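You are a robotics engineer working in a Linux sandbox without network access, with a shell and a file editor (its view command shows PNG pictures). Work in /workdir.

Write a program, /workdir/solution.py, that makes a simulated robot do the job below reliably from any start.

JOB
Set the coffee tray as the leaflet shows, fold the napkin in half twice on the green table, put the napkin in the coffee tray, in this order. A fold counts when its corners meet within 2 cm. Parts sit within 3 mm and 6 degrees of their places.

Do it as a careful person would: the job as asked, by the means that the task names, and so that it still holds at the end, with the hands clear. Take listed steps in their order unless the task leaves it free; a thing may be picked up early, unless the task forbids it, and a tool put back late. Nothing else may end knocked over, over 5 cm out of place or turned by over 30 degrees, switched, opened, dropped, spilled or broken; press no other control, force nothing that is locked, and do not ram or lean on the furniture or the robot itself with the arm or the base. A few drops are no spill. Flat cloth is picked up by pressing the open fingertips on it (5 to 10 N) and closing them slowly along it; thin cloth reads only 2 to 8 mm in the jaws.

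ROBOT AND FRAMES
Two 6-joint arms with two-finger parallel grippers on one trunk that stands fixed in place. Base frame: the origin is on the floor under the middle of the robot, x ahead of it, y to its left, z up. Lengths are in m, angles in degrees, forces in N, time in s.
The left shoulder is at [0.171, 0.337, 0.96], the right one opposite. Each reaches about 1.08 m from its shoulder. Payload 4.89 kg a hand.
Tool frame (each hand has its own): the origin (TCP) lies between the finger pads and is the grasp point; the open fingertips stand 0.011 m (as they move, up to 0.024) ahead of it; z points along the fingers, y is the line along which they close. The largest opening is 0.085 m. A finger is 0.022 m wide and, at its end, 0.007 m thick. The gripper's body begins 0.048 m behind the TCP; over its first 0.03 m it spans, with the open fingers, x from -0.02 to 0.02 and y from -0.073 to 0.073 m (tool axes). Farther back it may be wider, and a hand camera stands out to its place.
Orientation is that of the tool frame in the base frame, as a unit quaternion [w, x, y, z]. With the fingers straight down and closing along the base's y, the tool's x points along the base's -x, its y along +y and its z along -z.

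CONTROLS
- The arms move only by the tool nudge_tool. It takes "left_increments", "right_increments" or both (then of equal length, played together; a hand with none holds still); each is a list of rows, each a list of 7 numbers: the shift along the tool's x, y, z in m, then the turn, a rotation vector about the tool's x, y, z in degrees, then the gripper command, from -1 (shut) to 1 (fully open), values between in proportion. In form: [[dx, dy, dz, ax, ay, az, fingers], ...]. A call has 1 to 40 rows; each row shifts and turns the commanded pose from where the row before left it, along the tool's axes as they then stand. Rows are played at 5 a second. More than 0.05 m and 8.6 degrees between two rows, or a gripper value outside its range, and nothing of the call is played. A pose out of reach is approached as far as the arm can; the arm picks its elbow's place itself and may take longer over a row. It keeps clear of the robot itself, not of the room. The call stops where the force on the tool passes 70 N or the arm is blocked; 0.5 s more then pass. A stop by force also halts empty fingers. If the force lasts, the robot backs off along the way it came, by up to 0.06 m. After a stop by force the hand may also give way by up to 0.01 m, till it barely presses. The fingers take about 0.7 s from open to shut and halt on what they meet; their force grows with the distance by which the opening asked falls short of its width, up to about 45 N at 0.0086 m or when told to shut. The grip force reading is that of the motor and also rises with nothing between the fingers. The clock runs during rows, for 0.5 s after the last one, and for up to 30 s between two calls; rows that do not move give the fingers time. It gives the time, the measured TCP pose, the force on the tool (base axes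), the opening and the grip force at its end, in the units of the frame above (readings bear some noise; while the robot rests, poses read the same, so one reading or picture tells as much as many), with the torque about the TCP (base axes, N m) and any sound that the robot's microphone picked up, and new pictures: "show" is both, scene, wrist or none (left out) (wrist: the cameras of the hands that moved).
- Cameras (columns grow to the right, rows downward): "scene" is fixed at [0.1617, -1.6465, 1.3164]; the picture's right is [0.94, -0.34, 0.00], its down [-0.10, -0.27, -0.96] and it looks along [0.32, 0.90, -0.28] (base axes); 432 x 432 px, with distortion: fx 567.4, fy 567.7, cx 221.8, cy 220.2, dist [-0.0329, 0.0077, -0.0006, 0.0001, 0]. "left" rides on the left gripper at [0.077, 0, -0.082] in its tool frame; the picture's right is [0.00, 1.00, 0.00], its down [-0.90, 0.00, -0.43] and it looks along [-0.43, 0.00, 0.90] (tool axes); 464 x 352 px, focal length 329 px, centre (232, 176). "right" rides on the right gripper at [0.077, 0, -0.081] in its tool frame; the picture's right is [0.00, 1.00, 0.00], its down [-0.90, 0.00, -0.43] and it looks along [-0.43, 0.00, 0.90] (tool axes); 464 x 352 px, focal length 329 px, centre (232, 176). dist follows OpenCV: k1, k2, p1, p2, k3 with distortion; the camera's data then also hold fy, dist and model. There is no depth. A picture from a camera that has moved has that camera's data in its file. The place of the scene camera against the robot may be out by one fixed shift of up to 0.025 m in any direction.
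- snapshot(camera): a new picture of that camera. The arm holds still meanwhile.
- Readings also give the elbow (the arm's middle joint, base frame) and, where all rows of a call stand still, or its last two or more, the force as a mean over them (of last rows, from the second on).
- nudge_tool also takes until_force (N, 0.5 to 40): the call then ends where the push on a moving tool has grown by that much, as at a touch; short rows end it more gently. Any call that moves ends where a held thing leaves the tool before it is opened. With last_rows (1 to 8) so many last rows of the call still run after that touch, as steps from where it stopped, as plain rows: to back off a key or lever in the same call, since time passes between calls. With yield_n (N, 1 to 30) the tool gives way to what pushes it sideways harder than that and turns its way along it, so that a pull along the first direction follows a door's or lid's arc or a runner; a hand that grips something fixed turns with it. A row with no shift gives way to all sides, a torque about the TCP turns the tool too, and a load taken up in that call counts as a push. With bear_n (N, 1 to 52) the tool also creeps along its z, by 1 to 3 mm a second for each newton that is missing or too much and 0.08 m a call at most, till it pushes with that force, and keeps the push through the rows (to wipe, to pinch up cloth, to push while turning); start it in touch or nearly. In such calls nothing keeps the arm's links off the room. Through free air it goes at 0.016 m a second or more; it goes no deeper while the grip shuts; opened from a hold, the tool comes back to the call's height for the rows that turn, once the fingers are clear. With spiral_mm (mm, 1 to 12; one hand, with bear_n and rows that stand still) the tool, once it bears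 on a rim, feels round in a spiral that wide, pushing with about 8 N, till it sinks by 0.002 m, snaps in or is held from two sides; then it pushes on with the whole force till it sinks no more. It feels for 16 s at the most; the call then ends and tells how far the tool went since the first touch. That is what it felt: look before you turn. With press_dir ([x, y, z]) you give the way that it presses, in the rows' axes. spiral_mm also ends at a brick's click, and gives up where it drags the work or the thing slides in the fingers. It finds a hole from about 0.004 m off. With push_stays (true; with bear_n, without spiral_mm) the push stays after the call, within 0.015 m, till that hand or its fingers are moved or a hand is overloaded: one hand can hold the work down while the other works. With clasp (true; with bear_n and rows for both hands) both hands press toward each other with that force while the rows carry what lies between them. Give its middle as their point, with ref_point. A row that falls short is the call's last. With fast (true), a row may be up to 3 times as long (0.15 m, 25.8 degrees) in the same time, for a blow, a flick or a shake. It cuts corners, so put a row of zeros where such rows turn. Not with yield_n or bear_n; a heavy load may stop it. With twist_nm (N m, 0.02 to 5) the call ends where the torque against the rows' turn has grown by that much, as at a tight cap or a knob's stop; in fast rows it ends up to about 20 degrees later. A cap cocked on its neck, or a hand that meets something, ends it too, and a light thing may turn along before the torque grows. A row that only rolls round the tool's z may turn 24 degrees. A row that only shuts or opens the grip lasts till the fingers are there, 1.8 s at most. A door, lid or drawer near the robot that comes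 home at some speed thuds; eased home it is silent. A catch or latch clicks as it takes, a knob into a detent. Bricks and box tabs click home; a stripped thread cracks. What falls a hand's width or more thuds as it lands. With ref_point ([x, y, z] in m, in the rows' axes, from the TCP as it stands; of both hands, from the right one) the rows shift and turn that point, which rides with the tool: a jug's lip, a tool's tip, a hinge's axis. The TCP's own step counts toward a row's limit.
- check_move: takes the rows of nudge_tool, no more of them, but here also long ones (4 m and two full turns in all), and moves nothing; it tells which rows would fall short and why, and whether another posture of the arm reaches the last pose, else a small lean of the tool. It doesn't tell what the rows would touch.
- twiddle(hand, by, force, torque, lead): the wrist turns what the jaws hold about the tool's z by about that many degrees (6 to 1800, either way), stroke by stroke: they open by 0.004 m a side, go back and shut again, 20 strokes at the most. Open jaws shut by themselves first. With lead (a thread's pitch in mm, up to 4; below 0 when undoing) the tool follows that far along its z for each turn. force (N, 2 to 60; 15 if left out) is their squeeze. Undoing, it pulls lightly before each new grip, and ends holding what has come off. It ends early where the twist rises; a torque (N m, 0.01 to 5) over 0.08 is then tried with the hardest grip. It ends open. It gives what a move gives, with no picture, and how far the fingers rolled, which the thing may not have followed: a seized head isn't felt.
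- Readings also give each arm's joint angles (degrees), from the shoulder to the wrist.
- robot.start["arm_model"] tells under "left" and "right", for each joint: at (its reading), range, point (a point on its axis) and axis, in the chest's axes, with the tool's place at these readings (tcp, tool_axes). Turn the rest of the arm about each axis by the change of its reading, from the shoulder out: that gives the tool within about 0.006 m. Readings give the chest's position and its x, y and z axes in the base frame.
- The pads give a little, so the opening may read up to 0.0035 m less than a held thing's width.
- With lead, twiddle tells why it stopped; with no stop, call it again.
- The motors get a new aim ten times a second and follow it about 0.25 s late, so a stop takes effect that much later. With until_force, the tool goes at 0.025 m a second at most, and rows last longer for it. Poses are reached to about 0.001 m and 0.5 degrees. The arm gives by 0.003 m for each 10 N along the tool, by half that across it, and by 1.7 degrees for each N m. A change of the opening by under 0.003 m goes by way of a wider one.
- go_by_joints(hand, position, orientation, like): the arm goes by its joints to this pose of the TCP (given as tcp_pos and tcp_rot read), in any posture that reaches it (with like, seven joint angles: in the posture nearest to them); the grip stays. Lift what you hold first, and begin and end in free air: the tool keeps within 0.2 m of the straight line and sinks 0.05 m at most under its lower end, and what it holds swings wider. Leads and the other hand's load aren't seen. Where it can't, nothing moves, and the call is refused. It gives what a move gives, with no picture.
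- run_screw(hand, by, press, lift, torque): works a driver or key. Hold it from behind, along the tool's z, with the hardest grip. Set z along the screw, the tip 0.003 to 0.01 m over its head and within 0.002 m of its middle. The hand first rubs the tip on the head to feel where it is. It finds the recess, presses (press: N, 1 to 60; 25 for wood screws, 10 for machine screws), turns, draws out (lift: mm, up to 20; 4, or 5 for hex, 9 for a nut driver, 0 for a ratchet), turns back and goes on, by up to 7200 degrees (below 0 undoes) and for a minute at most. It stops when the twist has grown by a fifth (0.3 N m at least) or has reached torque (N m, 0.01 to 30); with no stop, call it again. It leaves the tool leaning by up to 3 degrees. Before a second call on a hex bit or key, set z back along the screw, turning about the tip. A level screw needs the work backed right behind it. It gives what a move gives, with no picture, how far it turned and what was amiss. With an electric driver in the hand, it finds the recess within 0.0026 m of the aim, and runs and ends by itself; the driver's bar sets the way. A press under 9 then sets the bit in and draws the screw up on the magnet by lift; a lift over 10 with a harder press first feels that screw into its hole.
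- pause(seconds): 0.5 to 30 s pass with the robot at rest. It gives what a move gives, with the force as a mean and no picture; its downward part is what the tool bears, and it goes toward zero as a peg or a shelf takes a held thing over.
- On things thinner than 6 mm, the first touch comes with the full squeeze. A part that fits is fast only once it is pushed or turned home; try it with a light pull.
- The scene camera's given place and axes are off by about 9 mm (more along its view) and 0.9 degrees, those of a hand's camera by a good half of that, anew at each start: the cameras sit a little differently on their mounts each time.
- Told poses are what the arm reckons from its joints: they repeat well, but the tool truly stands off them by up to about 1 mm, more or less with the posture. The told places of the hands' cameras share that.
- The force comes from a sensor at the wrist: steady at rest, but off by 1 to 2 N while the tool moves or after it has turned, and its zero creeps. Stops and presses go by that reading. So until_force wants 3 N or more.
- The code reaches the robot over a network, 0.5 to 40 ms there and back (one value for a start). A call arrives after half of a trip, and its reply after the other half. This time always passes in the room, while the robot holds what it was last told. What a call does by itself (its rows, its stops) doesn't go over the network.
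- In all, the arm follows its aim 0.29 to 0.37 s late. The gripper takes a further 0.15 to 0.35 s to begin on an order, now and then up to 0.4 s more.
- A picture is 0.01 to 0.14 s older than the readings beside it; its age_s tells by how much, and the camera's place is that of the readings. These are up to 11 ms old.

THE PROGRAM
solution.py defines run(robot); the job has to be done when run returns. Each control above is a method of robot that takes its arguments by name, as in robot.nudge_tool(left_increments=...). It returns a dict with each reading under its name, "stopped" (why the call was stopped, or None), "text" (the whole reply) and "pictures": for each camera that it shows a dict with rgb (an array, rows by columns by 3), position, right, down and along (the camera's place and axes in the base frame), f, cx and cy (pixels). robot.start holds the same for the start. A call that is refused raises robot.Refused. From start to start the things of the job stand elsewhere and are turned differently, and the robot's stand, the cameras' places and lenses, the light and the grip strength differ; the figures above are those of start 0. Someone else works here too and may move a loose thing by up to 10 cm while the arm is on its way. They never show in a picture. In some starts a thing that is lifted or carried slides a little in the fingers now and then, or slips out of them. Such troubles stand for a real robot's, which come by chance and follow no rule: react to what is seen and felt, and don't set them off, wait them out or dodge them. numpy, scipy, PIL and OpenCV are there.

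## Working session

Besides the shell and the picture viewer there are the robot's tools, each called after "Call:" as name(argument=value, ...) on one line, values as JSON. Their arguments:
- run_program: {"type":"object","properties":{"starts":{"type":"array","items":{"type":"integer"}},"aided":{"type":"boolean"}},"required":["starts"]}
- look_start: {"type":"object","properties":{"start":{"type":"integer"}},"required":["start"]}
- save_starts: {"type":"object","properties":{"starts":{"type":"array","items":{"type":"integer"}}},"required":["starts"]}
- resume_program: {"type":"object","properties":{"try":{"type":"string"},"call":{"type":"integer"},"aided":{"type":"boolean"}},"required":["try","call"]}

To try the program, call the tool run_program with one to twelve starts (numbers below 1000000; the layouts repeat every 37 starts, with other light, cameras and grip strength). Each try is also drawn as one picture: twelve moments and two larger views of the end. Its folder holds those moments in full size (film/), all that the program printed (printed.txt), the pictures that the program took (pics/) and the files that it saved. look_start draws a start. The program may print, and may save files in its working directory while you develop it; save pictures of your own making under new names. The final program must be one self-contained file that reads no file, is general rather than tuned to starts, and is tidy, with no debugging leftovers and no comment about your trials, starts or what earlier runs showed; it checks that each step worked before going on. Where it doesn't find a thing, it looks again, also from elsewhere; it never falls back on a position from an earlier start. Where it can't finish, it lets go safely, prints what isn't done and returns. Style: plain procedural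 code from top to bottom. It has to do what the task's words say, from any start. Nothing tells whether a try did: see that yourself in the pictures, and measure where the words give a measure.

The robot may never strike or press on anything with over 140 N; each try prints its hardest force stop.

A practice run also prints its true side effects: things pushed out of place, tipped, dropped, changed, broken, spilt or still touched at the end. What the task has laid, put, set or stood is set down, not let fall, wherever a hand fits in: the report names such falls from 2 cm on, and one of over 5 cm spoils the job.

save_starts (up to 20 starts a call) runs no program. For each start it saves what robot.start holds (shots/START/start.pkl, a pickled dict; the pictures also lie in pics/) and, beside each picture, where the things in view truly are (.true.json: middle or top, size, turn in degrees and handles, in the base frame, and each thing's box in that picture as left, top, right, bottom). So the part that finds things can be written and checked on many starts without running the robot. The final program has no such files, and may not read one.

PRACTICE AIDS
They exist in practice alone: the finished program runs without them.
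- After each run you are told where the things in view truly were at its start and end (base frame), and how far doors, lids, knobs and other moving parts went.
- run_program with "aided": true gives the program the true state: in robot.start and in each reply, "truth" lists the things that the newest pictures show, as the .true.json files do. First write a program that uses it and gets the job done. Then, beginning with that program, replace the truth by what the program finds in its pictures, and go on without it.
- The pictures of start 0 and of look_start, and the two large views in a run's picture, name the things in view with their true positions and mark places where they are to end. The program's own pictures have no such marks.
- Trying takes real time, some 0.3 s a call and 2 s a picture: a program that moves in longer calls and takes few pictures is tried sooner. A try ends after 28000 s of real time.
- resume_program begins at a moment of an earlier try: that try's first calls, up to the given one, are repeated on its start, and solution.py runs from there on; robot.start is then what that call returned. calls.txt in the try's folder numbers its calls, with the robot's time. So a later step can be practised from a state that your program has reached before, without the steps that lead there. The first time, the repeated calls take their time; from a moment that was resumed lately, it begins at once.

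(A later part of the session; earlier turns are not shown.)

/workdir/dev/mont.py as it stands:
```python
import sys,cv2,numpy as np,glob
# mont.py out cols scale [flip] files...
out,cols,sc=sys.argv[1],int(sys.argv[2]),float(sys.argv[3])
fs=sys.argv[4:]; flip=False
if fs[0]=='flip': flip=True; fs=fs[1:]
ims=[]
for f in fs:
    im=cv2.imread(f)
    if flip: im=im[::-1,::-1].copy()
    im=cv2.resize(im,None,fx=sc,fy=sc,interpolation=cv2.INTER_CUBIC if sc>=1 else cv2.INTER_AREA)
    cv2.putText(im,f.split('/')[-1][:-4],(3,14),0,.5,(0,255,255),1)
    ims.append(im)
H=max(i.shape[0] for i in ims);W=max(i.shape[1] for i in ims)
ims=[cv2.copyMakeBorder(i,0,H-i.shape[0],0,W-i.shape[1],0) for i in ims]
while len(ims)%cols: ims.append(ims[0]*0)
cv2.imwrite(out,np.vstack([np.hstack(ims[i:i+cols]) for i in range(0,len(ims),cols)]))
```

View /workdir/dev/m.png

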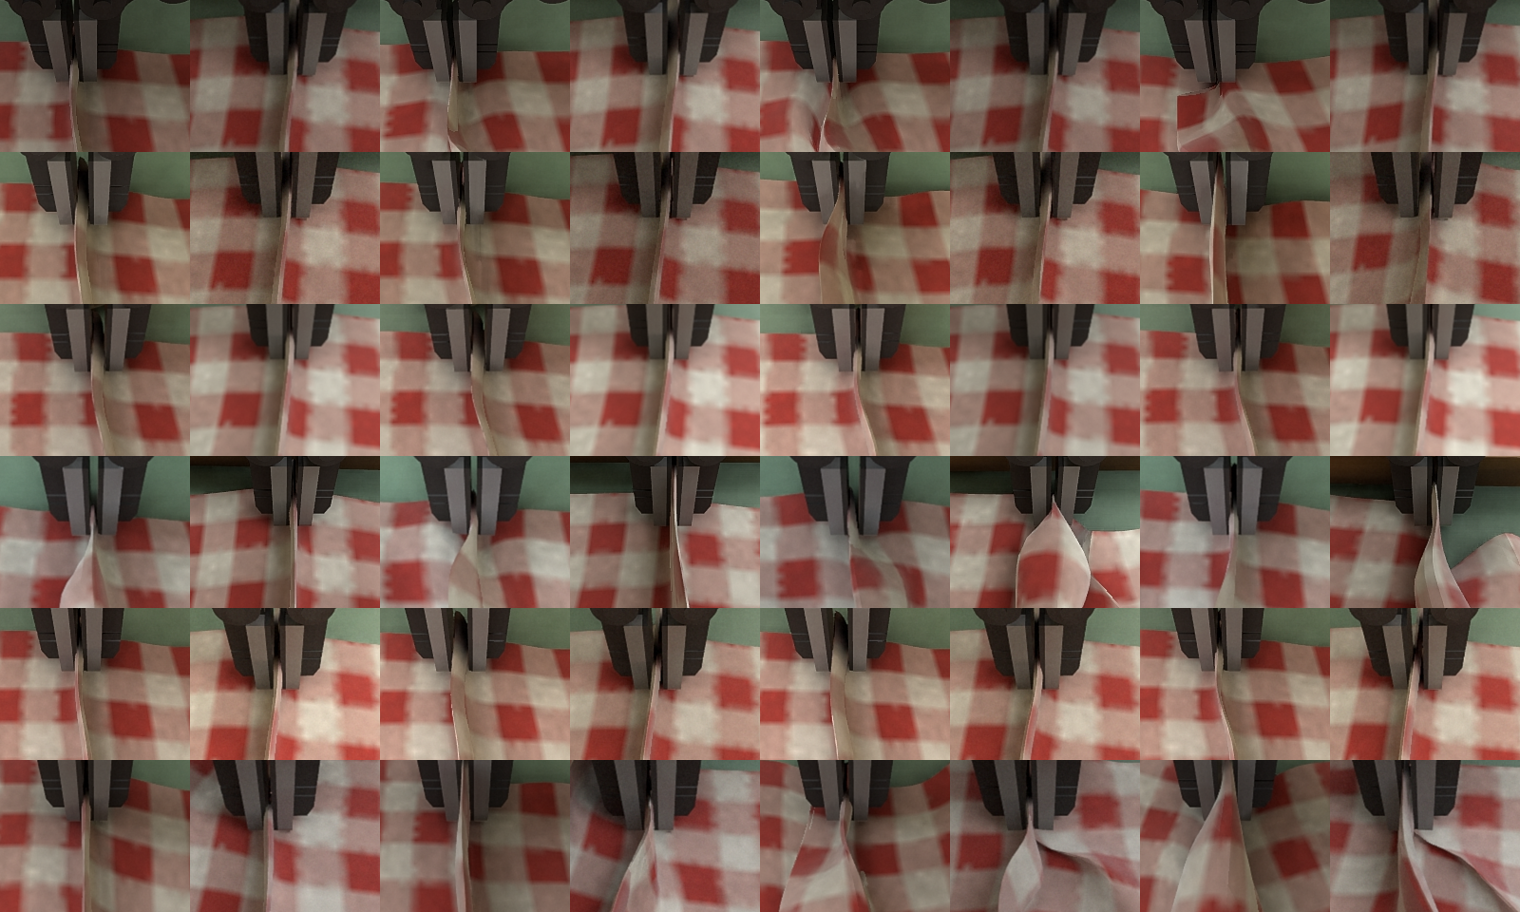

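```bash
cd /workdir; cat dev/t1.py | head -20; cat dev/sheet.py | head -12; cat > dev/t2.py <<'EOF'
import pickle,json,glob,numpy as np,cv2
def load(s): return pickle.load(open(f'/workdir/shots/{s}/start.pkl','rb'))
def truth(s): return sum([json.load(open(f))['things'] for f in sorted(glob.glob(f'/workdir/shots/{s}/pics/*.true.json'))],[])
def proj(pic,P):
    d=np.asarray(P,float)-pic['position']; z=d@pic['along']
    return np.stack([pic['cx']+pic['f']*(d@pic['right'])/z,pic['cy']+pic['f']*(d@pic['down'])/z],-1)
if __name__=='__main__':
    out=[]
    for s in range(37):
        st=load(s); pic={k:np.array(v) if isinstance(v,list) else v for k,v in st['pictures']['right'].items()}
        c=np.array([t for t in truth(s) if t['name']=='napkin'][0]['own_corners'])
        p=proj(pic,c)
        if (p.min(0)>0).all() and p[:,0].max()<464 and p[:,1].max()<352:
            dst=np.float32([[20,340],[340,340],[340,20],[20,20]])
            im=cv2.warpPerspective(pic['rgb'][...,::-1].copy(),cv2.getPerspectiveTransform(np.float32(p),dst),(360,360),flags=cv2.INTER_CUBIC)
            cv2.putText(im,str(s),(0,14),0,.5,(0,255,255)); out.append(im)
    print(len(out))
    if out: cv2.imwrite('/workdir/dev/m.png',np.hstack(out[:4]))
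EOF
python3 dev/t2.py; ls runs/004_start0/pics/*.png runs/002_start1/pics/*.png | tr '\n' ' '; python3 dev/mont.py dev/m2.png 4 0.6 flip runs/004_start0/pics/0{04,06,08,11,13,15,17}_right.png runs/004_start0/pics/024_left.png
```

```text
import pickle,numpy as np,cv2,json
from scipy.spatial.transform import Rotation as Rot
from sheet import load
np.set_printoptions(precision=4,suppress=True,linewidth=200)
def proj(p,P):
    d=P-np.array(p['position']); x=d@p['right'];y=d@p['down'];z=d@p['along']
    x=x/z;y=y/z
    if 'dist' in p:
        k1,k2,p1,p2,k3=p['dist'];r=x*x+y*y;s=1+k1*r+k2*r*r+k3*r**3
        x,y=x*s+2*p1*x*y+p2*(r+2*x*x),y*s+p1*(r+2*y*y)+2*p2*x*y
    return np.stack([p['cx']+p['f']*x,p['cy']+p.get('fy',p['f'])*y],-1)
if __name__=='__main__':
  ims=[]
  for s in range(37):
    d=load(s)
    if s<10:
      for h in('left','right'):
        p=d['pictures'][h];q=d[h+'_tcp_rot'];R=Rot.from_quat(q[1:]+q[:1]).as_matrix()
        print(s,h,R.T@(p['position']-d[h+'_tcp_pos']),R.T@p['along'],R.T@p['right'],p['f'],p['cx'],p['cy'],p.get('dist'),p['rgb'].shape)
    t=json.load(open(f'/workdir/shots/{s}/pics/000_scene.true.json'))['things']
import pickle,sys,cv2,numpy as np,json
def load(s): return pickle.load(open(f'/workdir/shots/{s}/start.pkl','rb'))
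if __name__=='__main__':
  for k,ss in enumerate([range(0,12),range(12,24),range(24,36)]):
    ims=[]
    for s in ss:
        im=load(s)['pictures']['scene']['rgb'][:,:,::-1].copy()
        cv2.putText(im,str(s),(5,20),0,.7,(0,255,255),2)
        ims.append(im)
    cv2.imwrite(f'/workdir/dev/sheet{k}.png',np.vstack([np.hstack(ims[i:i+4]) for i in range(0,12,4)]))
4
runs/002_start1/pics/000_left.png runs/002_start1/pics/000_right.png runs/002_start1/pics/000_scene.png runs/004_start0/pics/000_left.png runs/004_start0/pics/000_right.png runs/004_start0/pics/000_scene.png runs/004_start0/pics/004_right.png runs/004_start0/pics/006_right.png runs/004_start0/pics/008_right.png runs/004_start0/pics/011_right.png runs/004_start0/pics/013_right.png runs/004_start0/pics/015_right.png runs/004_start0/pics/017_right.png runs/004_start0/pics/020_right.png runs/004_start0/pics/022_right.png runs/004_start0/pics/024_left.png runs/004_start0/pics/027_left.png 
```

View /workdir/dev/m2.png

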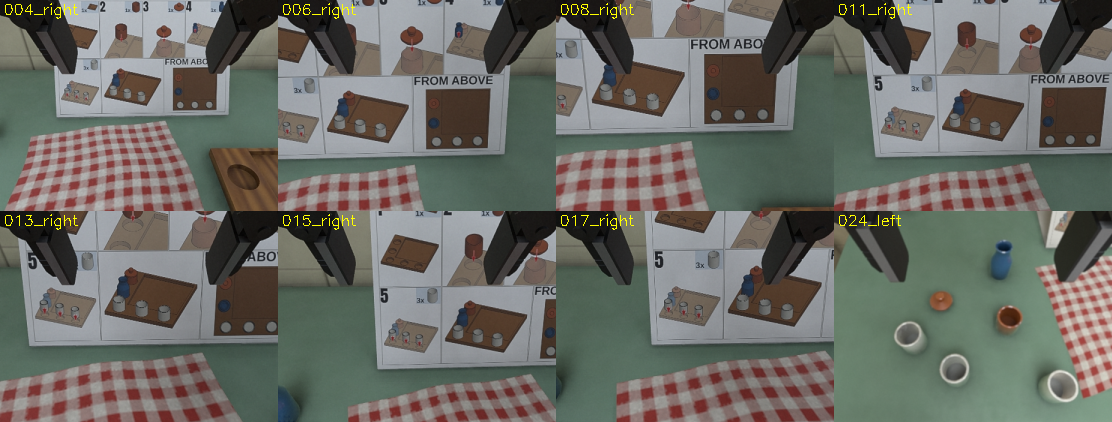

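View /workdir/dev/m.png

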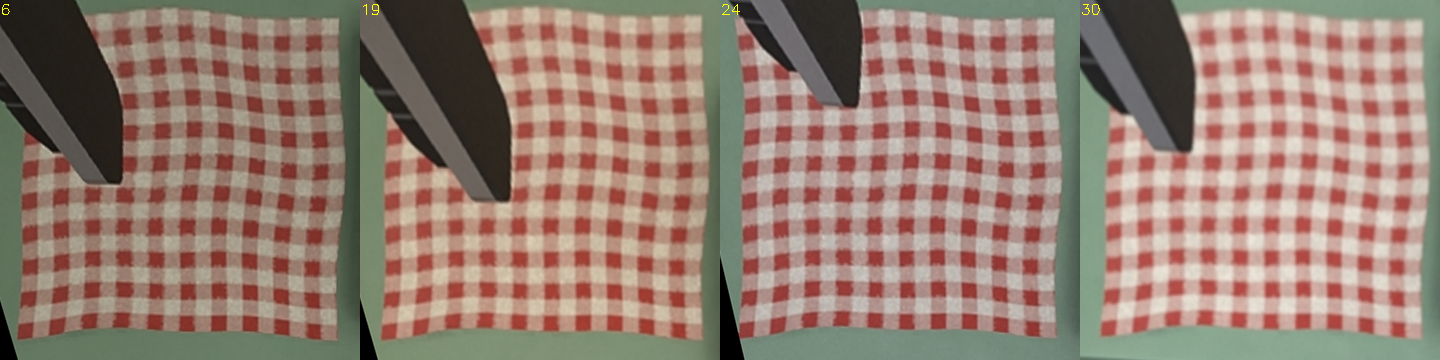

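```bash
cd /workdir/dev; cat > t3.py <<'EOF'
from t2 import *
from scipy.optimize import least_squares
from scipy.ndimage import map_coordinates
for s in (6,19,24,30):
    st=load(s); pic={k:np.array(v) if isinstance(v,list) else v for k,v in st['pictures']['right'].items()}
    c=np.array([t for t in truth(s) if t['name']=='napkin'][0]['own_corners'])
    u=(c[2]+c[3]-c[0]-c[1]); u/=np.linalg.norm(u); v=np.array([-u[1],u[0],0]); M=c.mean(0)
    g=np.arange(-170,171)/1000
    P=M+g[:,None,None]*u+g[None,:,None]*v
    p=proj(pic,P).astype(np.float32)
    im=cv2.remap(pic['rgb'],p[...,0],p[...,1],cv2.INTER_CUBIC).astype(float)
    m=(im[...,0]-im[...,1])/(im.sum(2)+1); m0=np.median(m[:5,:100])
    # edge profiles
    def edge(a):
        t=(m0+0.0)/2+0.003; i=np.argmax(a>t); return i-170
    ys=np.arange(-140,141,20)
    print(s,'corners',((c-M)@np.c_[u,v]*1000).round(1).tolist())
    print(' near ',[edge(m[:,170+y]) for y in ys])
    print(' far  ',[-edge(m[::-1,170+y]) for y in ys])
    print(' right',[edge(m[170+x]) for x in ys])
EOF
python3 t3.py | sed 's/np.int64(\([-0-9]*\))/\1/g'
```

```text
6 corners [[-154.5, 151.5], [-149.5, -151.5], [154.5, -151.5], [149.5, 151.5]]
 near  [-151, -149, -147, -144, -144, -144, -144, -145, -144, -142, -142, -143, -145, -150, -154]
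 far   [157, 157, 157, 157, 158, 161, 162, 165, 165, 162, 161, 158, 167, 170, 170]
 right [-150, -170, -170, -170, -170, -170, -170, -170, -157, -170, -154, -170, -170, -170, -151]
19 corners [[-155.0, 151.1], [-149.0, -151.1], [155.0, -151.1], [149.0, 151.1]]
 near  [-150, -148, -146, -144, -143, -144, -145, -145, -144, -143, -143, -145, -147, -152, -156]
 far   [162, 161, 160, 159, 161, 164, 165, 167, 167, 164, 162, 170, 170, 170, 170]
 right [-155, -154, -153, -153, -154, -156, -159, -160, -161, -160, -158, -156, -155, -154, -154]
24 corners [[-155.1, 151.0], [-148.5, -151.0], [155.1, -151.5], [148.5, 151.5]]
 near  [-147, -146, -144, -142, -141, -141, -142, -143, -142, -141, -141, -142, -145, -150, -153]
 far   [158, 158, 156, 156, 157, 158, 161, 163, 163, 161, 170, 170, 170, 170, 170]
 right [-148, -147, -147, -147, -147, -149, -152, -153, -154, -153, -150, -149, -148, -146, -147]
30 corners [[-154.9, 150.7], [-149.3, -150.7], [154.9, -151.2], [149.3, 151.2]]
 near  [-149, -147, -145, -143, -142, -142, -143, -143, -142, -140, -140, -142, -144, -149, -152]
 far   [156, 156, 157, 156, 158, 161, 163, 164, 165, 162, 160, 158, 170, 170, 170]
 right [-154, -153, -152, -153, -154, -156, -159, -160, -161, -160, -158, -157, -156, -154, -155]
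```

```bash
cd /workdir; ls; ls runs; cat dev/lib2.py; cat solution.py | tail -60
```

```text
dev
pics
runs
shots
solution.py
start0
002_start1
004_start0
005_start6
006_start11
006_start6
007_start12
007_start15
007_start27
007_start6
008_start10
008_start12
008_start14
008_start16
008_start24
008_start26
009_start11
009_start15
009_start27
009_start30
009_start4
009_start6
010_start11
010_start15
010_start5
010_start9
011_start11
011_start17
011_start20
011_start4
011_start5
012_start11
012_start17
012_start20
012_start4
012_start5
012_start9
013_start11
013_start17
013_start20
013_start4
013_start5
013_start9
014_start11
014_start17
014_start4
014_start5
015_start11
015_start17
015_start27
015_start4
015_start5
015_start6
016_start11
016_start20
016_start21
016_start4
016_start5
016_start9
import numpy as np, cv2, pickle
from scipy.spatial.transform import Rotation as Rot
np.set_printoptions(precision=4,suppress=True,linewidth=200)
DOWN=np.array([[-1.,0,0],[0,1,0],[0,0,-1]])
S={'grip':{'left':.085,'right':.085}}
A=np.array
EX,EY,EZ=np.eye(3)
LOG=open('log.txt','w')
def log(*a): print(*a,file=LOG,flush=True)
def pose(h):
    r=S['last']; q=r[h+'_tcp_rot']
    return np.array(r[h+'_tcp_pos']), Rot.from_quat([q[1],q[2],q[3],q[0]]).as_matrix()
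def Rz(t): return Rot.from_euler('z',t,degrees=True).as_matrix()
def ori(yaw=0,tilt=0): return Rz(yaw)@Rot.from_euler('y',-tilt,degrees=True).as_matrix()@DOWN
def gcmd(w): return float(np.clip(2*w/.085-1,-1,1))
def width(h): return S['last'][h+'_gripper_width']
def play(paths,**kw):
    rows={}
    for h,path in paths.items():
        p,R=pose(h); out=[]
        for p1,R1,w in path:
            out.append([*(R.T@(p1-p)).tolist(),*np.degrees(Rot.from_matrix(R.T@R1).as_rotvec()).tolist(),gcmd(w)])
            p,R=p1,R1
        rows[h]=out; S['grip'][h]=w
    n=len(out)
    for i in range(0,n,40):
        S['last']=r=S['robot'].nudge_tool(**{h+'_increments':v[i:i+40] for h,v in rows.items()},**kw); S['n']+=1
        if r['stopped']: log('stopped',r['stopped'][:70]); break
    for h in paths:
        e=np.linalg.norm(paths[h][-1][0]-r[h+'_tcp_pos'])
        log('  #%d %.1f'%(S['n'],r['time']),h,np.round(paths[h][-1][0],4),'->',r[h+'_tcp_pos'],r[h+'_ft_force'],r[h+'_gripper_width'],r[h+'_grasp_force'],'SHORT' if e>.015 else '')
        if e>.03 and not r['stopped'] and 'bear_n' not in kw: raise RuntimeError('short')
    return r
def go(goals,step=.04,turn=7.5,n=1,hold=0,**kw):
    full={}
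    for h,(p1,R1,w) in goals.items():
        p,R=pose(h); w0=S['grip'][h]
        p1=p if p1 is None else A(p1,float); R1=R if R1 is None else R1; w=w0 if w is None else w
        rv=Rot.from_matrix(R.T@R1).as_rotvec()
        n=max(n,int(np.ceil(max(np.linalg.norm(p1-p)/step,np.degrees(np.linalg.norm(rv))/turn))))
        full[h]=p,R,w0,p1,rv,w
    return play({h:[(p+(p1-p)*t,R@Rot.from_rotvec(rv*t).as_matrix(),w0+(w-w0)*t) for t in [*(np.arange(1,n+1)/n)]+[1]*hold] for h,(p,R,w0,p1,rv,w) in full.items()},**kw)
def snap(c):
    r=S['robot'].snapshot(camera=c); S['n']+=1
    for t in r.get('truth',[]):
        if t['name']=='napkin': log('   napkin',c,t['own_corners'],t['top_z'],t['lies_open']); S['nap']=A(t['own_corners']); S['top']=t['top_z']
    return r['pictures'][c]
def begin(robot):
    S['robot']=robot; S['last']=robot.start; S['n']=0
    for h in('left','right'): S['grip'][h]=robot.start[h+'_gripper_width']
    for t in robot.start.get('truth',[]):
        if t['name']=='napkin': S['nap']=A(t['own_corners'])
        if t['name']=='coffee tray' and 'centre' in t: S['tray']=A(t['centre'])
def tip(w): return float(np.interp(w,[0,.02,.04,.06,.085],[.024,.024,.0222,.0187,.011]))
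IDS={(0.5523, -0.246): 0, (0.6572, -0.385): 1, (0.6265, -0.2343): 2, (0.6815, -0.3575): 3, (0.6448, -0.2356): 4, (0.6336, -0.2666): 5, (0.542, -0.1447): 6, (0.6158, -0.2359): 7, (0.5828, -0.1663): 8, (0.5876, -0.194): 9, (0.6609, -0.2656): 10, (0.6454, -0.1944): 11, (0.6752, -0.2921): 12, (0.645, -0.2354): 13, (0.5842, -0.2042): 14, (0.5387, -0.1545): 15, (0.588, -0.332): 16, (0.5441, -0.133): 17, (0.5315, -0.1784): 18, (0.5646, -0.2626): 19, (0.5353, -0.1655): 20, (0.5381, -0.1537): 21, (0.6937, -0.31): 22, (0.63, -0.2148): 23, (0.5972, -0.2542): 24, (0.6322, -0.3187): 25, (0.6168, -0.294): 26, (0.537, -0.1611): 27, (0.531, -0.1809): 28, (0.5317, -0.1767): 29, (0.5322, -0.1769): 30, (0.5543, -0.0863): 31, (0.6037, -0.2195): 32, (0.652, -0.1646): 33, (0.6828, -0.2748): 34, (0.6146, -0.1618): 35, (0.6028, -0.176): 36}
def start_id(robot):
    p=A(robot.start['right_tcp_pos'][:2]); return IDS[min(IDS,key=lambda k:np.linalg.norm(A(k)-p))]
def tool(P,R,w):
    s=np.sign(R[2,0]) if abs(R[2,0])>.05 else 0
    return A(P,float)-R[:,2]*tip(w)+s*.011*R[:,0]
def stretch(h,p,R):
    sg=1 if h=='left' else -1
    W=A(p)-.242*R[:,2]-[.06,.42*sg,.96]
    r=np.hypot(W[0],W[1]); a=np.arctan2(W[1],W[0])+sg*np.arcsin(.134/r)
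    out=A([np.cos(a),np.sin(a),0]); side=A([-np.sin(a),np.cos(a),0])
    a5=np.cross(R[:,2],side); a5/=np.linalg.norm(a5)
    q=W-.1*a5
    return np.hypot(q@out,q[2])
def lean(d,t): return Rot.from_rotvec(np.cross([0,0,1],d)*np.radians(t)).as_matrix()
def settle(hs,n=1): return go({h:(None,None,None) for h in hs},n=n)
def frame(a,b):
    v=(a-b)*[1,1,0]; v/=np.linalg.norm(v); u=A([v[1],-v[0],0]); return u,v,np.degrees(np.arctan2(u[1],u[0]))
def spread4(tag,cam='scene',d=None):
    snap(cam); c=S['nap']; D=np.linalg.norm(c[:,None]-c[None],axis=2); c=(c-c.mean(0))*1000
    log('RES',tag,round(D.max()*1000),'x',c[:,0].round().astype(int).tolist(),'y',c[:,1].round().astype(int).tolist(),'z',c[:,2].round().astype(int).tolist(),S['top'])
def pinch(spec,f=8,dw=.005,z0=.745,zup=.81):
    # spec: hand -> (P, R, w)
    go({h:(tool([*P[:2],zup],R,w),R,w) for h,(P,R,w) in spec.items()},hold=1)
    go({h:(tool([*P[:2],z0],R,w),R,w) for h,(P,R,w) in spec.items()},step=.02,hold=1)
    go({h:(None,None,None) for h in spec},n=5,bear_n=f)
    for k in range(4):
        ws={h:min(v[2],width(h)) for h,v in spec.items()}
        n=max(1,int(max(ws.values())/dw+.3))
        r=play({h:[(*pose(h),ws[h]*max(0,1-(i+1)/n)) for i in range(n+2)] for h in spec},bear_n=f)
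        if not r['stopped']: break
    for k in range(3):
        if min(S['last'][h+'_grasp_force'] for h in spec)>15: break
        go({h:(pose(h)[0]+EZ*.001,None,0) for h in spec},hold=3)
    log('width',[width(h) for h in spec])
def laydown(ends,Rs,d,H,tilt,run=.17,n=18,back=False):
    def at(h,t):
        R=lean(d,tilt*t)@Rs[h]; P=A(ends[h],float)-d*run*(1-t); P[2]=ends[h][2]+(.74+H-ends[h][2])*(1-t)
        return tool(P,R,0),R,0
    if back: return play({h:[at(h,t) for t in np.arange(n-1,-1,-1)/n] for h in ends})
    go({h:at(h,0) for h in ends},step=.02,turn=5,hold=4)
    play({h:[at(h,t) for t in np.arange(1,n+1)/n]+[at(h,1)] for h in ends})
def fold1(X,Y,w=.06,ins=.015,tilt=25,f=8):
    NL,NR,FR,FL=S['nap']
    u,v,yaw=frame(NL+FL,NR+FR)
    spec={'left':((NL+FL)/2-v*ins,ori(yaw+90),w),'right':((NR+FR)/2+v*ins,ori(yaw-90),w)}
    pinch(spec,f=f)
    H=.17-w/2
    go({h:(tool(spec[h][0]+[0,0,H],spec[h][1],0),None,0) for h in spec},step=.02,hold=1)
    half=np.linalg.norm(spec['left'][0]-spec['right'][0])/2
    laydown({'left':A([X,Y+half,.752]),'right':A([X,Y-half,.752])},{'left':ori(90),'right':ori(-90)},-EX,H,tilt)
    go({h:(None,None,.025) for h in spec},n=1)
    go({h:(pose(h)[0]+[-.04,0,.05],None,None) for h in spec},step=.02)
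    go({h:(pose(h)[0]+[0,0,.1],None,None) for h in spec})
    go({'right':([X+.0,Y,.93],ori(),.085),'left':([.55,Y+.4,.97],ori(),.085)})
    snap('right')
    c=S['nap']; log('RES fold1',((c[3]-c[0])*1000).round(),((c[2]-c[1])*1000).round())
def dab(h,Ps,R,w,z,up=.782):
    path=[]
    go({h:(tool([*Ps[0][:2],up+.01],R,w),R,w)},hold=1)
    for P in Ps:
        path+=[(tool([*P[:2],zz],R,w),R,w) for zz in (up,up,(up+z)/2,z+.005,z,z,z,(up+z)/2,up)]
    p=pose(h)[0]; full=[]
    for q,Q,ww in path:
        n=int(np.ceil(np.linalg.norm(q-p)/.045-1e-9)) or 1
        full+=[(p+(q-p)*(i+1)/n,Q,ww) for i in range(n)]; p=q
    play({h:full})
def fold2(E,sg=-1,w=.06,f=8,tilt=20,ins=(.015,.125),nt=30):
    c=S['nap']; a,b=(c[0]+c[3])/2,(c[1]+c[2])/2; u,v,yaw=frame(a,b); M=(a+b)/2
    spec={'left':(M-u*ins[0],ori(yaw),w),'right':(M-u*ins[1],ori(yaw,nt),w)}
    go({'right':(tool(spec['right'][0]+[-.05,0,.15],spec['right'][1],w),spec['right'][1],w)})
    go({'left':(tool(spec['left'][0]+[0,0,.15],spec['left'][1],w),spec['left'][1],w)})
    pinch(spec,f=f,z0=.745)
    spread4('pinched')
    H=.17-w/2
    go({h:(tool(spec[h][0]+[0,0,H],spec[h][1],0),None,0) for h in spec},step=.02,hold=2)
    spread4('hang')
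    ends={h:A([*(spec[h][0]+v*(E-M[1]))[:2],.753]) for h in spec}
    laydown(ends,{h:spec[h][1] for h in spec},sg*v,H,tilt)
    go({h:(None,None,.025) for h in spec},n=1)
    go({h:(pose(h)[0]+[0,.04*sg,.05],None,None) for h in spec},step=.02)
    go({h:(pose(h)[0]+[0,0,.1],None,None) for h in spec})
    go({'left':([.6,M[1]+.35,.97],ori(),.085)})
    go({'right':([M[0]-.16,E+.06,.88],ori(),.085)})
    spread4('fold2','right')
    return u,v,yaw
def edgepinch(h,P,d,R,w,f,zt):
    # still finger at P on the cloth, the other starts at P+d*w and sweeps in
    at=lambda ww,z: tool(A([*(P+d*ww/2)[:2],z]),R,ww)
    go({h:(at(w,.80),R,w)},hold=1)
    go({h:(at(w,zt+.004),R,w)},step=.015,hold=1)
    go({h:(None,None,None)},n=5,bear_n=f)
    for k in range(4):
        w0=min(w,width(h)); n=max(1,int(w0/.005+.3)); q,Q=pose(h)
        r=play({h:[(q-d*w0/2*min(1,(i+1)/n),Q,w0*max(0,1-(i+1)/n)) for i in range(n+2)]},bear_n=f)
        if not r['stopped']: break
    for k in range(3):
        if S['last'][h+'_grasp_force']>15: break
        go({h:(pose(h)[0]+EZ*.001,None,0)},hold=3)
    log('RES width',width(h))

def jog(h,P,d,dist,R,zt,f=3):
    go({h:(tool([*P[:2],zt+.05],R,0),R,0)},hold=1)
    go({h:(tool([*P[:2],zt+.002],R,0),R,0)},step=.015,hold=1)
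    go({h:(None,None,None)},n=4,bear_n=f)
    go({h:(pose(h)[0]+d*dist,None,None)},step=.005,hold=1,bear_n=f)
    go({h:(pose(h)[0]-d*.012+EZ*.004,None,None)},step=.006)
    go({h:(pose(h)[0]+EZ*.05,None,None)},step=.02)
def vjog(h,K,e,R,depths,zt,w=.03,tag='vjog'):
    # K corner, e unit push direction; the V's apex is w/2 behind the finger's front edge
    at=lambda dep,z: tool([*(K+e*(dep+w/2-.011))[:2],z],R,w)
    go({h:(at(-.025,zt+.06),R,w)},hold=1)
    go({h:(at(-.025,zt+.001),R,w)},step=.015,hold=1)
    go({h:(None,None,None)},n=3,bear_n=3)
    z=pose(h)[0][2]-tip(w)-.0007
    for dep in depths:
        go({h:(at(dep,z),R,w)},step=.006,hold=2)
        go({h:(at(-.02,z+.001),R,w)},step=.008,hold=1)
        spread4(tag+' %d'%(dep*1000))
    go({h:(at(-.02,zt+.08),R,w)},step=.03)
def run(robot):
    begin(robot)
    try: main(robot)
    except Exception as e:
        import traceback; log('RES ERR',repr(e),traceback.format_exc().splitlines()[-5:])
    go({h:(None,None,None)},n=5,bear_n=f)
    for k in range(4):
        w0=min(w,width(h)); n=max(1,int(w0/.005+.3)); q,Q=pose(h)
        r=play({h:[(q-d*w0/2*min(1,(i+1)/n),Q,w0*max(0,1-(i+1)/n)) for i in range(n+2)]},bear_n=f)
        if not r['stopped']: break
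    for k in range(3):
        if S['last'][h+'_grasp_force']>15: break
        go({h:(pose(h)[0]+EZ*.001,None,0)},hold=3)
    log('RES width',width(h))

def jog(h,P,d,dist,R,zt,f=3):
    go({h:(tool([*P[:2],zt+.05],R,0),R,0)},hold=1)
    go({h:(tool([*P[:2],zt+.002],R,0),R,0)},step=.015,hold=1)
    go({h:(None,None,None)},n=4,bear_n=f)
    go({h:(pose(h)[0]+d*dist,None,None)},step=.005,hold=1,bear_n=f)
    go({h:(pose(h)[0]-d*.012+EZ*.004,None,None)},step=.006)
    go({h:(pose(h)[0]+EZ*.05,None,None)},step=.02)
def vjog(h,K,e,R,depths,zt,w=.03,tag='vjog'):
    # K corner, e unit push direction; the V's apex is w/2 behind the finger's front edge
    at=lambda dep,z: tool([*(K+e*(dep+w/2-.011))[:2],z],R,w)
    go({h:(at(-.025,zt+.06),R,w)},hold=1)
    go({h:(at(-.025,zt+.001),R,w)},step=.015,hold=1)
    go({h:(None,None,None)},n=3,bear_n=3)
    z=pose(h)[0][2]-tip(w)-.0007
    for dep in depths:
        go({h:(at(dep,z),R,w)},step=.006,hold=2)
        go({h:(at(-.02,z+.001),R,w)},step=.008,hold=1)
        spread4(tag+' %d'%(dep*1000))
    go({h:(at(-.02,zt+.08),R,w)},step=.03)
def run(robot):
    begin(robot)
    try: main(robot)
    except Exception as e:
        import traceback; log('RES ERR',repr(e),traceback.format_exc().splitlines()[-5:])
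def main(robot):
    s=start_id(robot)
    f,ins={4:(8,.015),11:(8,.015),5:(5,.015),20:(8,.006),9:(13,.015),21:(8,.027)}[s]
    w=.06
    for rep in range(4):
        NL,NR,FR,FL=S['nap']; u,v,yaw=frame(NL+FL,NR+FR)
        spec={'left':((NL+FL)/2-v*ins,ori(yaw+90),w),'right':((NR+FR)/2+v*ins,ori(yaw-90),w)}
        go({h:(tool([*P[:2],.78],R,w),R,w) for h,(P,R,w) in spec.items()},hold=1)
        go({h:(tool([*P[:2],.744],R,w),R,w) for h,(P,R,w) in spec.items()},step=.02,hold=1)
        t0=go({h:(None,None,None) for h in spec},n=5,bear_n=f)['time']
        for k in range(3):
            ws={h:min(w,width(h)) for h in spec}; n=max(1,int(max(ws.values())/.005+.3))
            r=play({h:[(*pose(h),ws[h]*max(0,1-(i+1)/n)) for i in range(n)] for h in spec},bear_n=f)
            if not r['stopped']: break
        st=lambda: [(width(h),S['last'][h+'_grasp_force']) for h in spec]
        a=st(); t1=r['time']
        snap('left'); snap('right'); c=S['nap']; top=S['top']
        go({h:(pose(h)[0]+EZ*(.0003*f+.0007),None,0) for h in spec},hold=4); b=st()
        go({h:(pose(h)[0]+EZ*.012,None,0) for h in spec},step=.003,hold=1); d=st()
        log('RES %.1f'%(t1-t0),'gather',round(303-1000*np.linalg.norm(c[3]-c[0])),round(303-1000*np.linalg.norm(c[2]-c[1])),top,a,b,d)
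        go({h:(tool([*P[:2],.743],R,0),R,0) for h,(P,R,w) in spec.items()},step=.005,hold=1)
        go({h:(None,None,None) for h in spec},n=3,bear_n=4)
        play({h:[(*pose(h),ww) for ww in np.linspace(.006,.066,11)] for h in spec},bear_n=4)
        go({h:(pose(h)[0]+EZ*.03,None,None) for h in spec})
        snap('scene'); c=S['nap']
        log('RES    rest',round(303-1000*np.linalg.norm(c[3]-c[0])),round(303-1000*np.linalg.norm(c[2]-c[1])),S['top'])
```

View /workdir/start0/pics/000_scene.png

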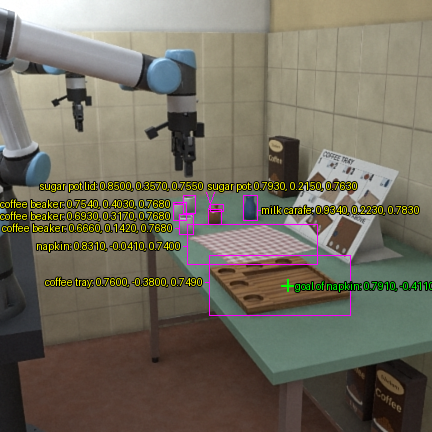

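```bash
cd /workdir; cat dev/t2.py; python -c "
import sys; sys.path.insert(0,'dev')
import json,glob,numpy as np
print(json.dumps(json.load(open('shots/0/pics/000_scene.true.json')))[:3500])
"; ls shots/0/pics; ls runs/016_start4 runs/016_start4/film
```

```text
import pickle,json,glob,numpy as np,cv2
def load(s): return pickle.load(open(f'/workdir/shots/{s}/start.pkl','rb'))
def truth(s): return sum([json.load(open(f))['things'] for f in sorted(glob.glob(f'/workdir/shots/{s}/pics/*.true.json'))],[])
def proj(pic,P):
    d=np.asarray(P,float)-pic['position']; z=d@pic['along']
    return np.stack([pic['cx']+pic['f']*(d@pic['right'])/z,pic['cy']+pic['f']*(d@pic['down'])/z],-1)
if __name__=='__main__':
    out=[]
    for s in range(37):
        st=load(s); pic={k:np.array(v) if isinstance(v,list) else v for k,v in st['pictures']['right'].items()}
        c=np.array([t for t in truth(s) if t['name']=='napkin'][0]['own_corners'])
        p=proj(pic,c)
        if (p.min(0)>0).all() and p[:,0].max()<464 and p[:,1].max()<352:
            dst=np.float32([[20,340],[340,340],[340,20],[20,20]])
            im=cv2.warpPerspective(pic['rgb'][...,::-1].copy(),cv2.getPerspectiveTransform(np.float32(p),dst),(360,360),flags=cv2.INTER_CUBIC)
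            cv2.putText(im,str(s),(0,14),0,.5,(0,255,255)); out.append(im)
    print(len(out))
    if out: cv2.imwrite('/workdir/dev/m.png',np.hstack(out[:4]))
{"time_s": 0.0, "things": [{"name": "coffee beaker", "centre": [0.754, 0.403, 0.768], "size": [0.048, 0.048, 0.056], "yaw": 151.0, "tilt": 0, "foot_top_z": [0.74, 0.796], "box": [183, 195, 195, 213]}, {"name": "coffee beaker", "centre": [0.666, 0.142, 0.768], "size": [0.048, 0.048, 0.056], "yaw": -98.0, "tilt": 0, "foot_top_z": [0.74, 0.796], "box": [179, 214, 193, 234]}, {"name": "coffee beaker", "centre": [0.693, 0.317, 0.768], "size": [0.048, 0.048, 0.056], "yaw": -30.0, "tilt": 0, "foot_top_z": [0.74, 0.796], "box": [173, 202, 186, 220]}, {"name": "sugar pot", "centre": [0.793, 0.215, 0.763], "size": [0.048, 0.048, 0.046], "yaw": 142.0, "tilt": 0, "foot_top_z": [0.74, 0.786], "box": [208, 209, 221, 224]}, {"name": "sugar pot lid", "centre": [0.85, 0.357, 0.755], "size": [0.049, 0.049, 0.03], "yaw": -86.0, "tilt": 0, "foot_top_z": [0.74, 0.77], "box": [210, 204, 223, 211]}, {"name": "milk carafe", "centre": [0.934, 0.223, 0.783], "size": [0.048, 0.048, 0.086], "yaw": 125.0, "tilt": 0, "foot_top_z": [0.74, 0.826], "box": [243, 195, 257, 220]}, {"name": "napkin", "centre": [0.831, -0.041, 0.74], "corners": [[0.949, 0.134, 0.741], [0.65, 0.086, 0.741], [0.702, -0.211, 0.741], [1.002, -0.164, 0.741]], "top_z": 0.743, "own_corners": [[0.65, 0.086, 0.741], [0.702, -0.211, 0.741], [1.002, -0.164, 0.741], [0.949, 0.134, 0.741]], "lies_open": 1.0, "box": [187, 224, 317, 264]}, {"name": "green table", "top": [0.935, -0.07, 0.74], "size": [1.38, 0.7], "yaw": -90.0}, {"name": "coffee tray", "top": [0.791, -0.411, 0.746], "size": [0.206, 0.196], "yaw": -90.0}, {"name": "coffee tray", "centre": [0.76, -0.38, 0.749], "size":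 [0.286, 0.276, 0.018], "yaw": -90.0, "tilt": 0, "foot_top_z": [0.74, 0.758], "box": [209, 255, 350, 315]}]}
000_left.json
000_left.png
000_left.true.json
000_right.json
000_right.png
000_right.true.json
000_scene.json
000_scene.png
000_scene.true.json
runs/016_start4:
calls.txt
film
film.png
log.txt
pics
printed.txt
solution.py

runs/016_start4/film:
00_0s.png
01_19s.png
02_24s.png
03_31s.png
04_47s.png
05_58s.png
06_59s.png
07_80s.png
08_86s.png
09_106s.png
10_116s.png
11_117s.png
```

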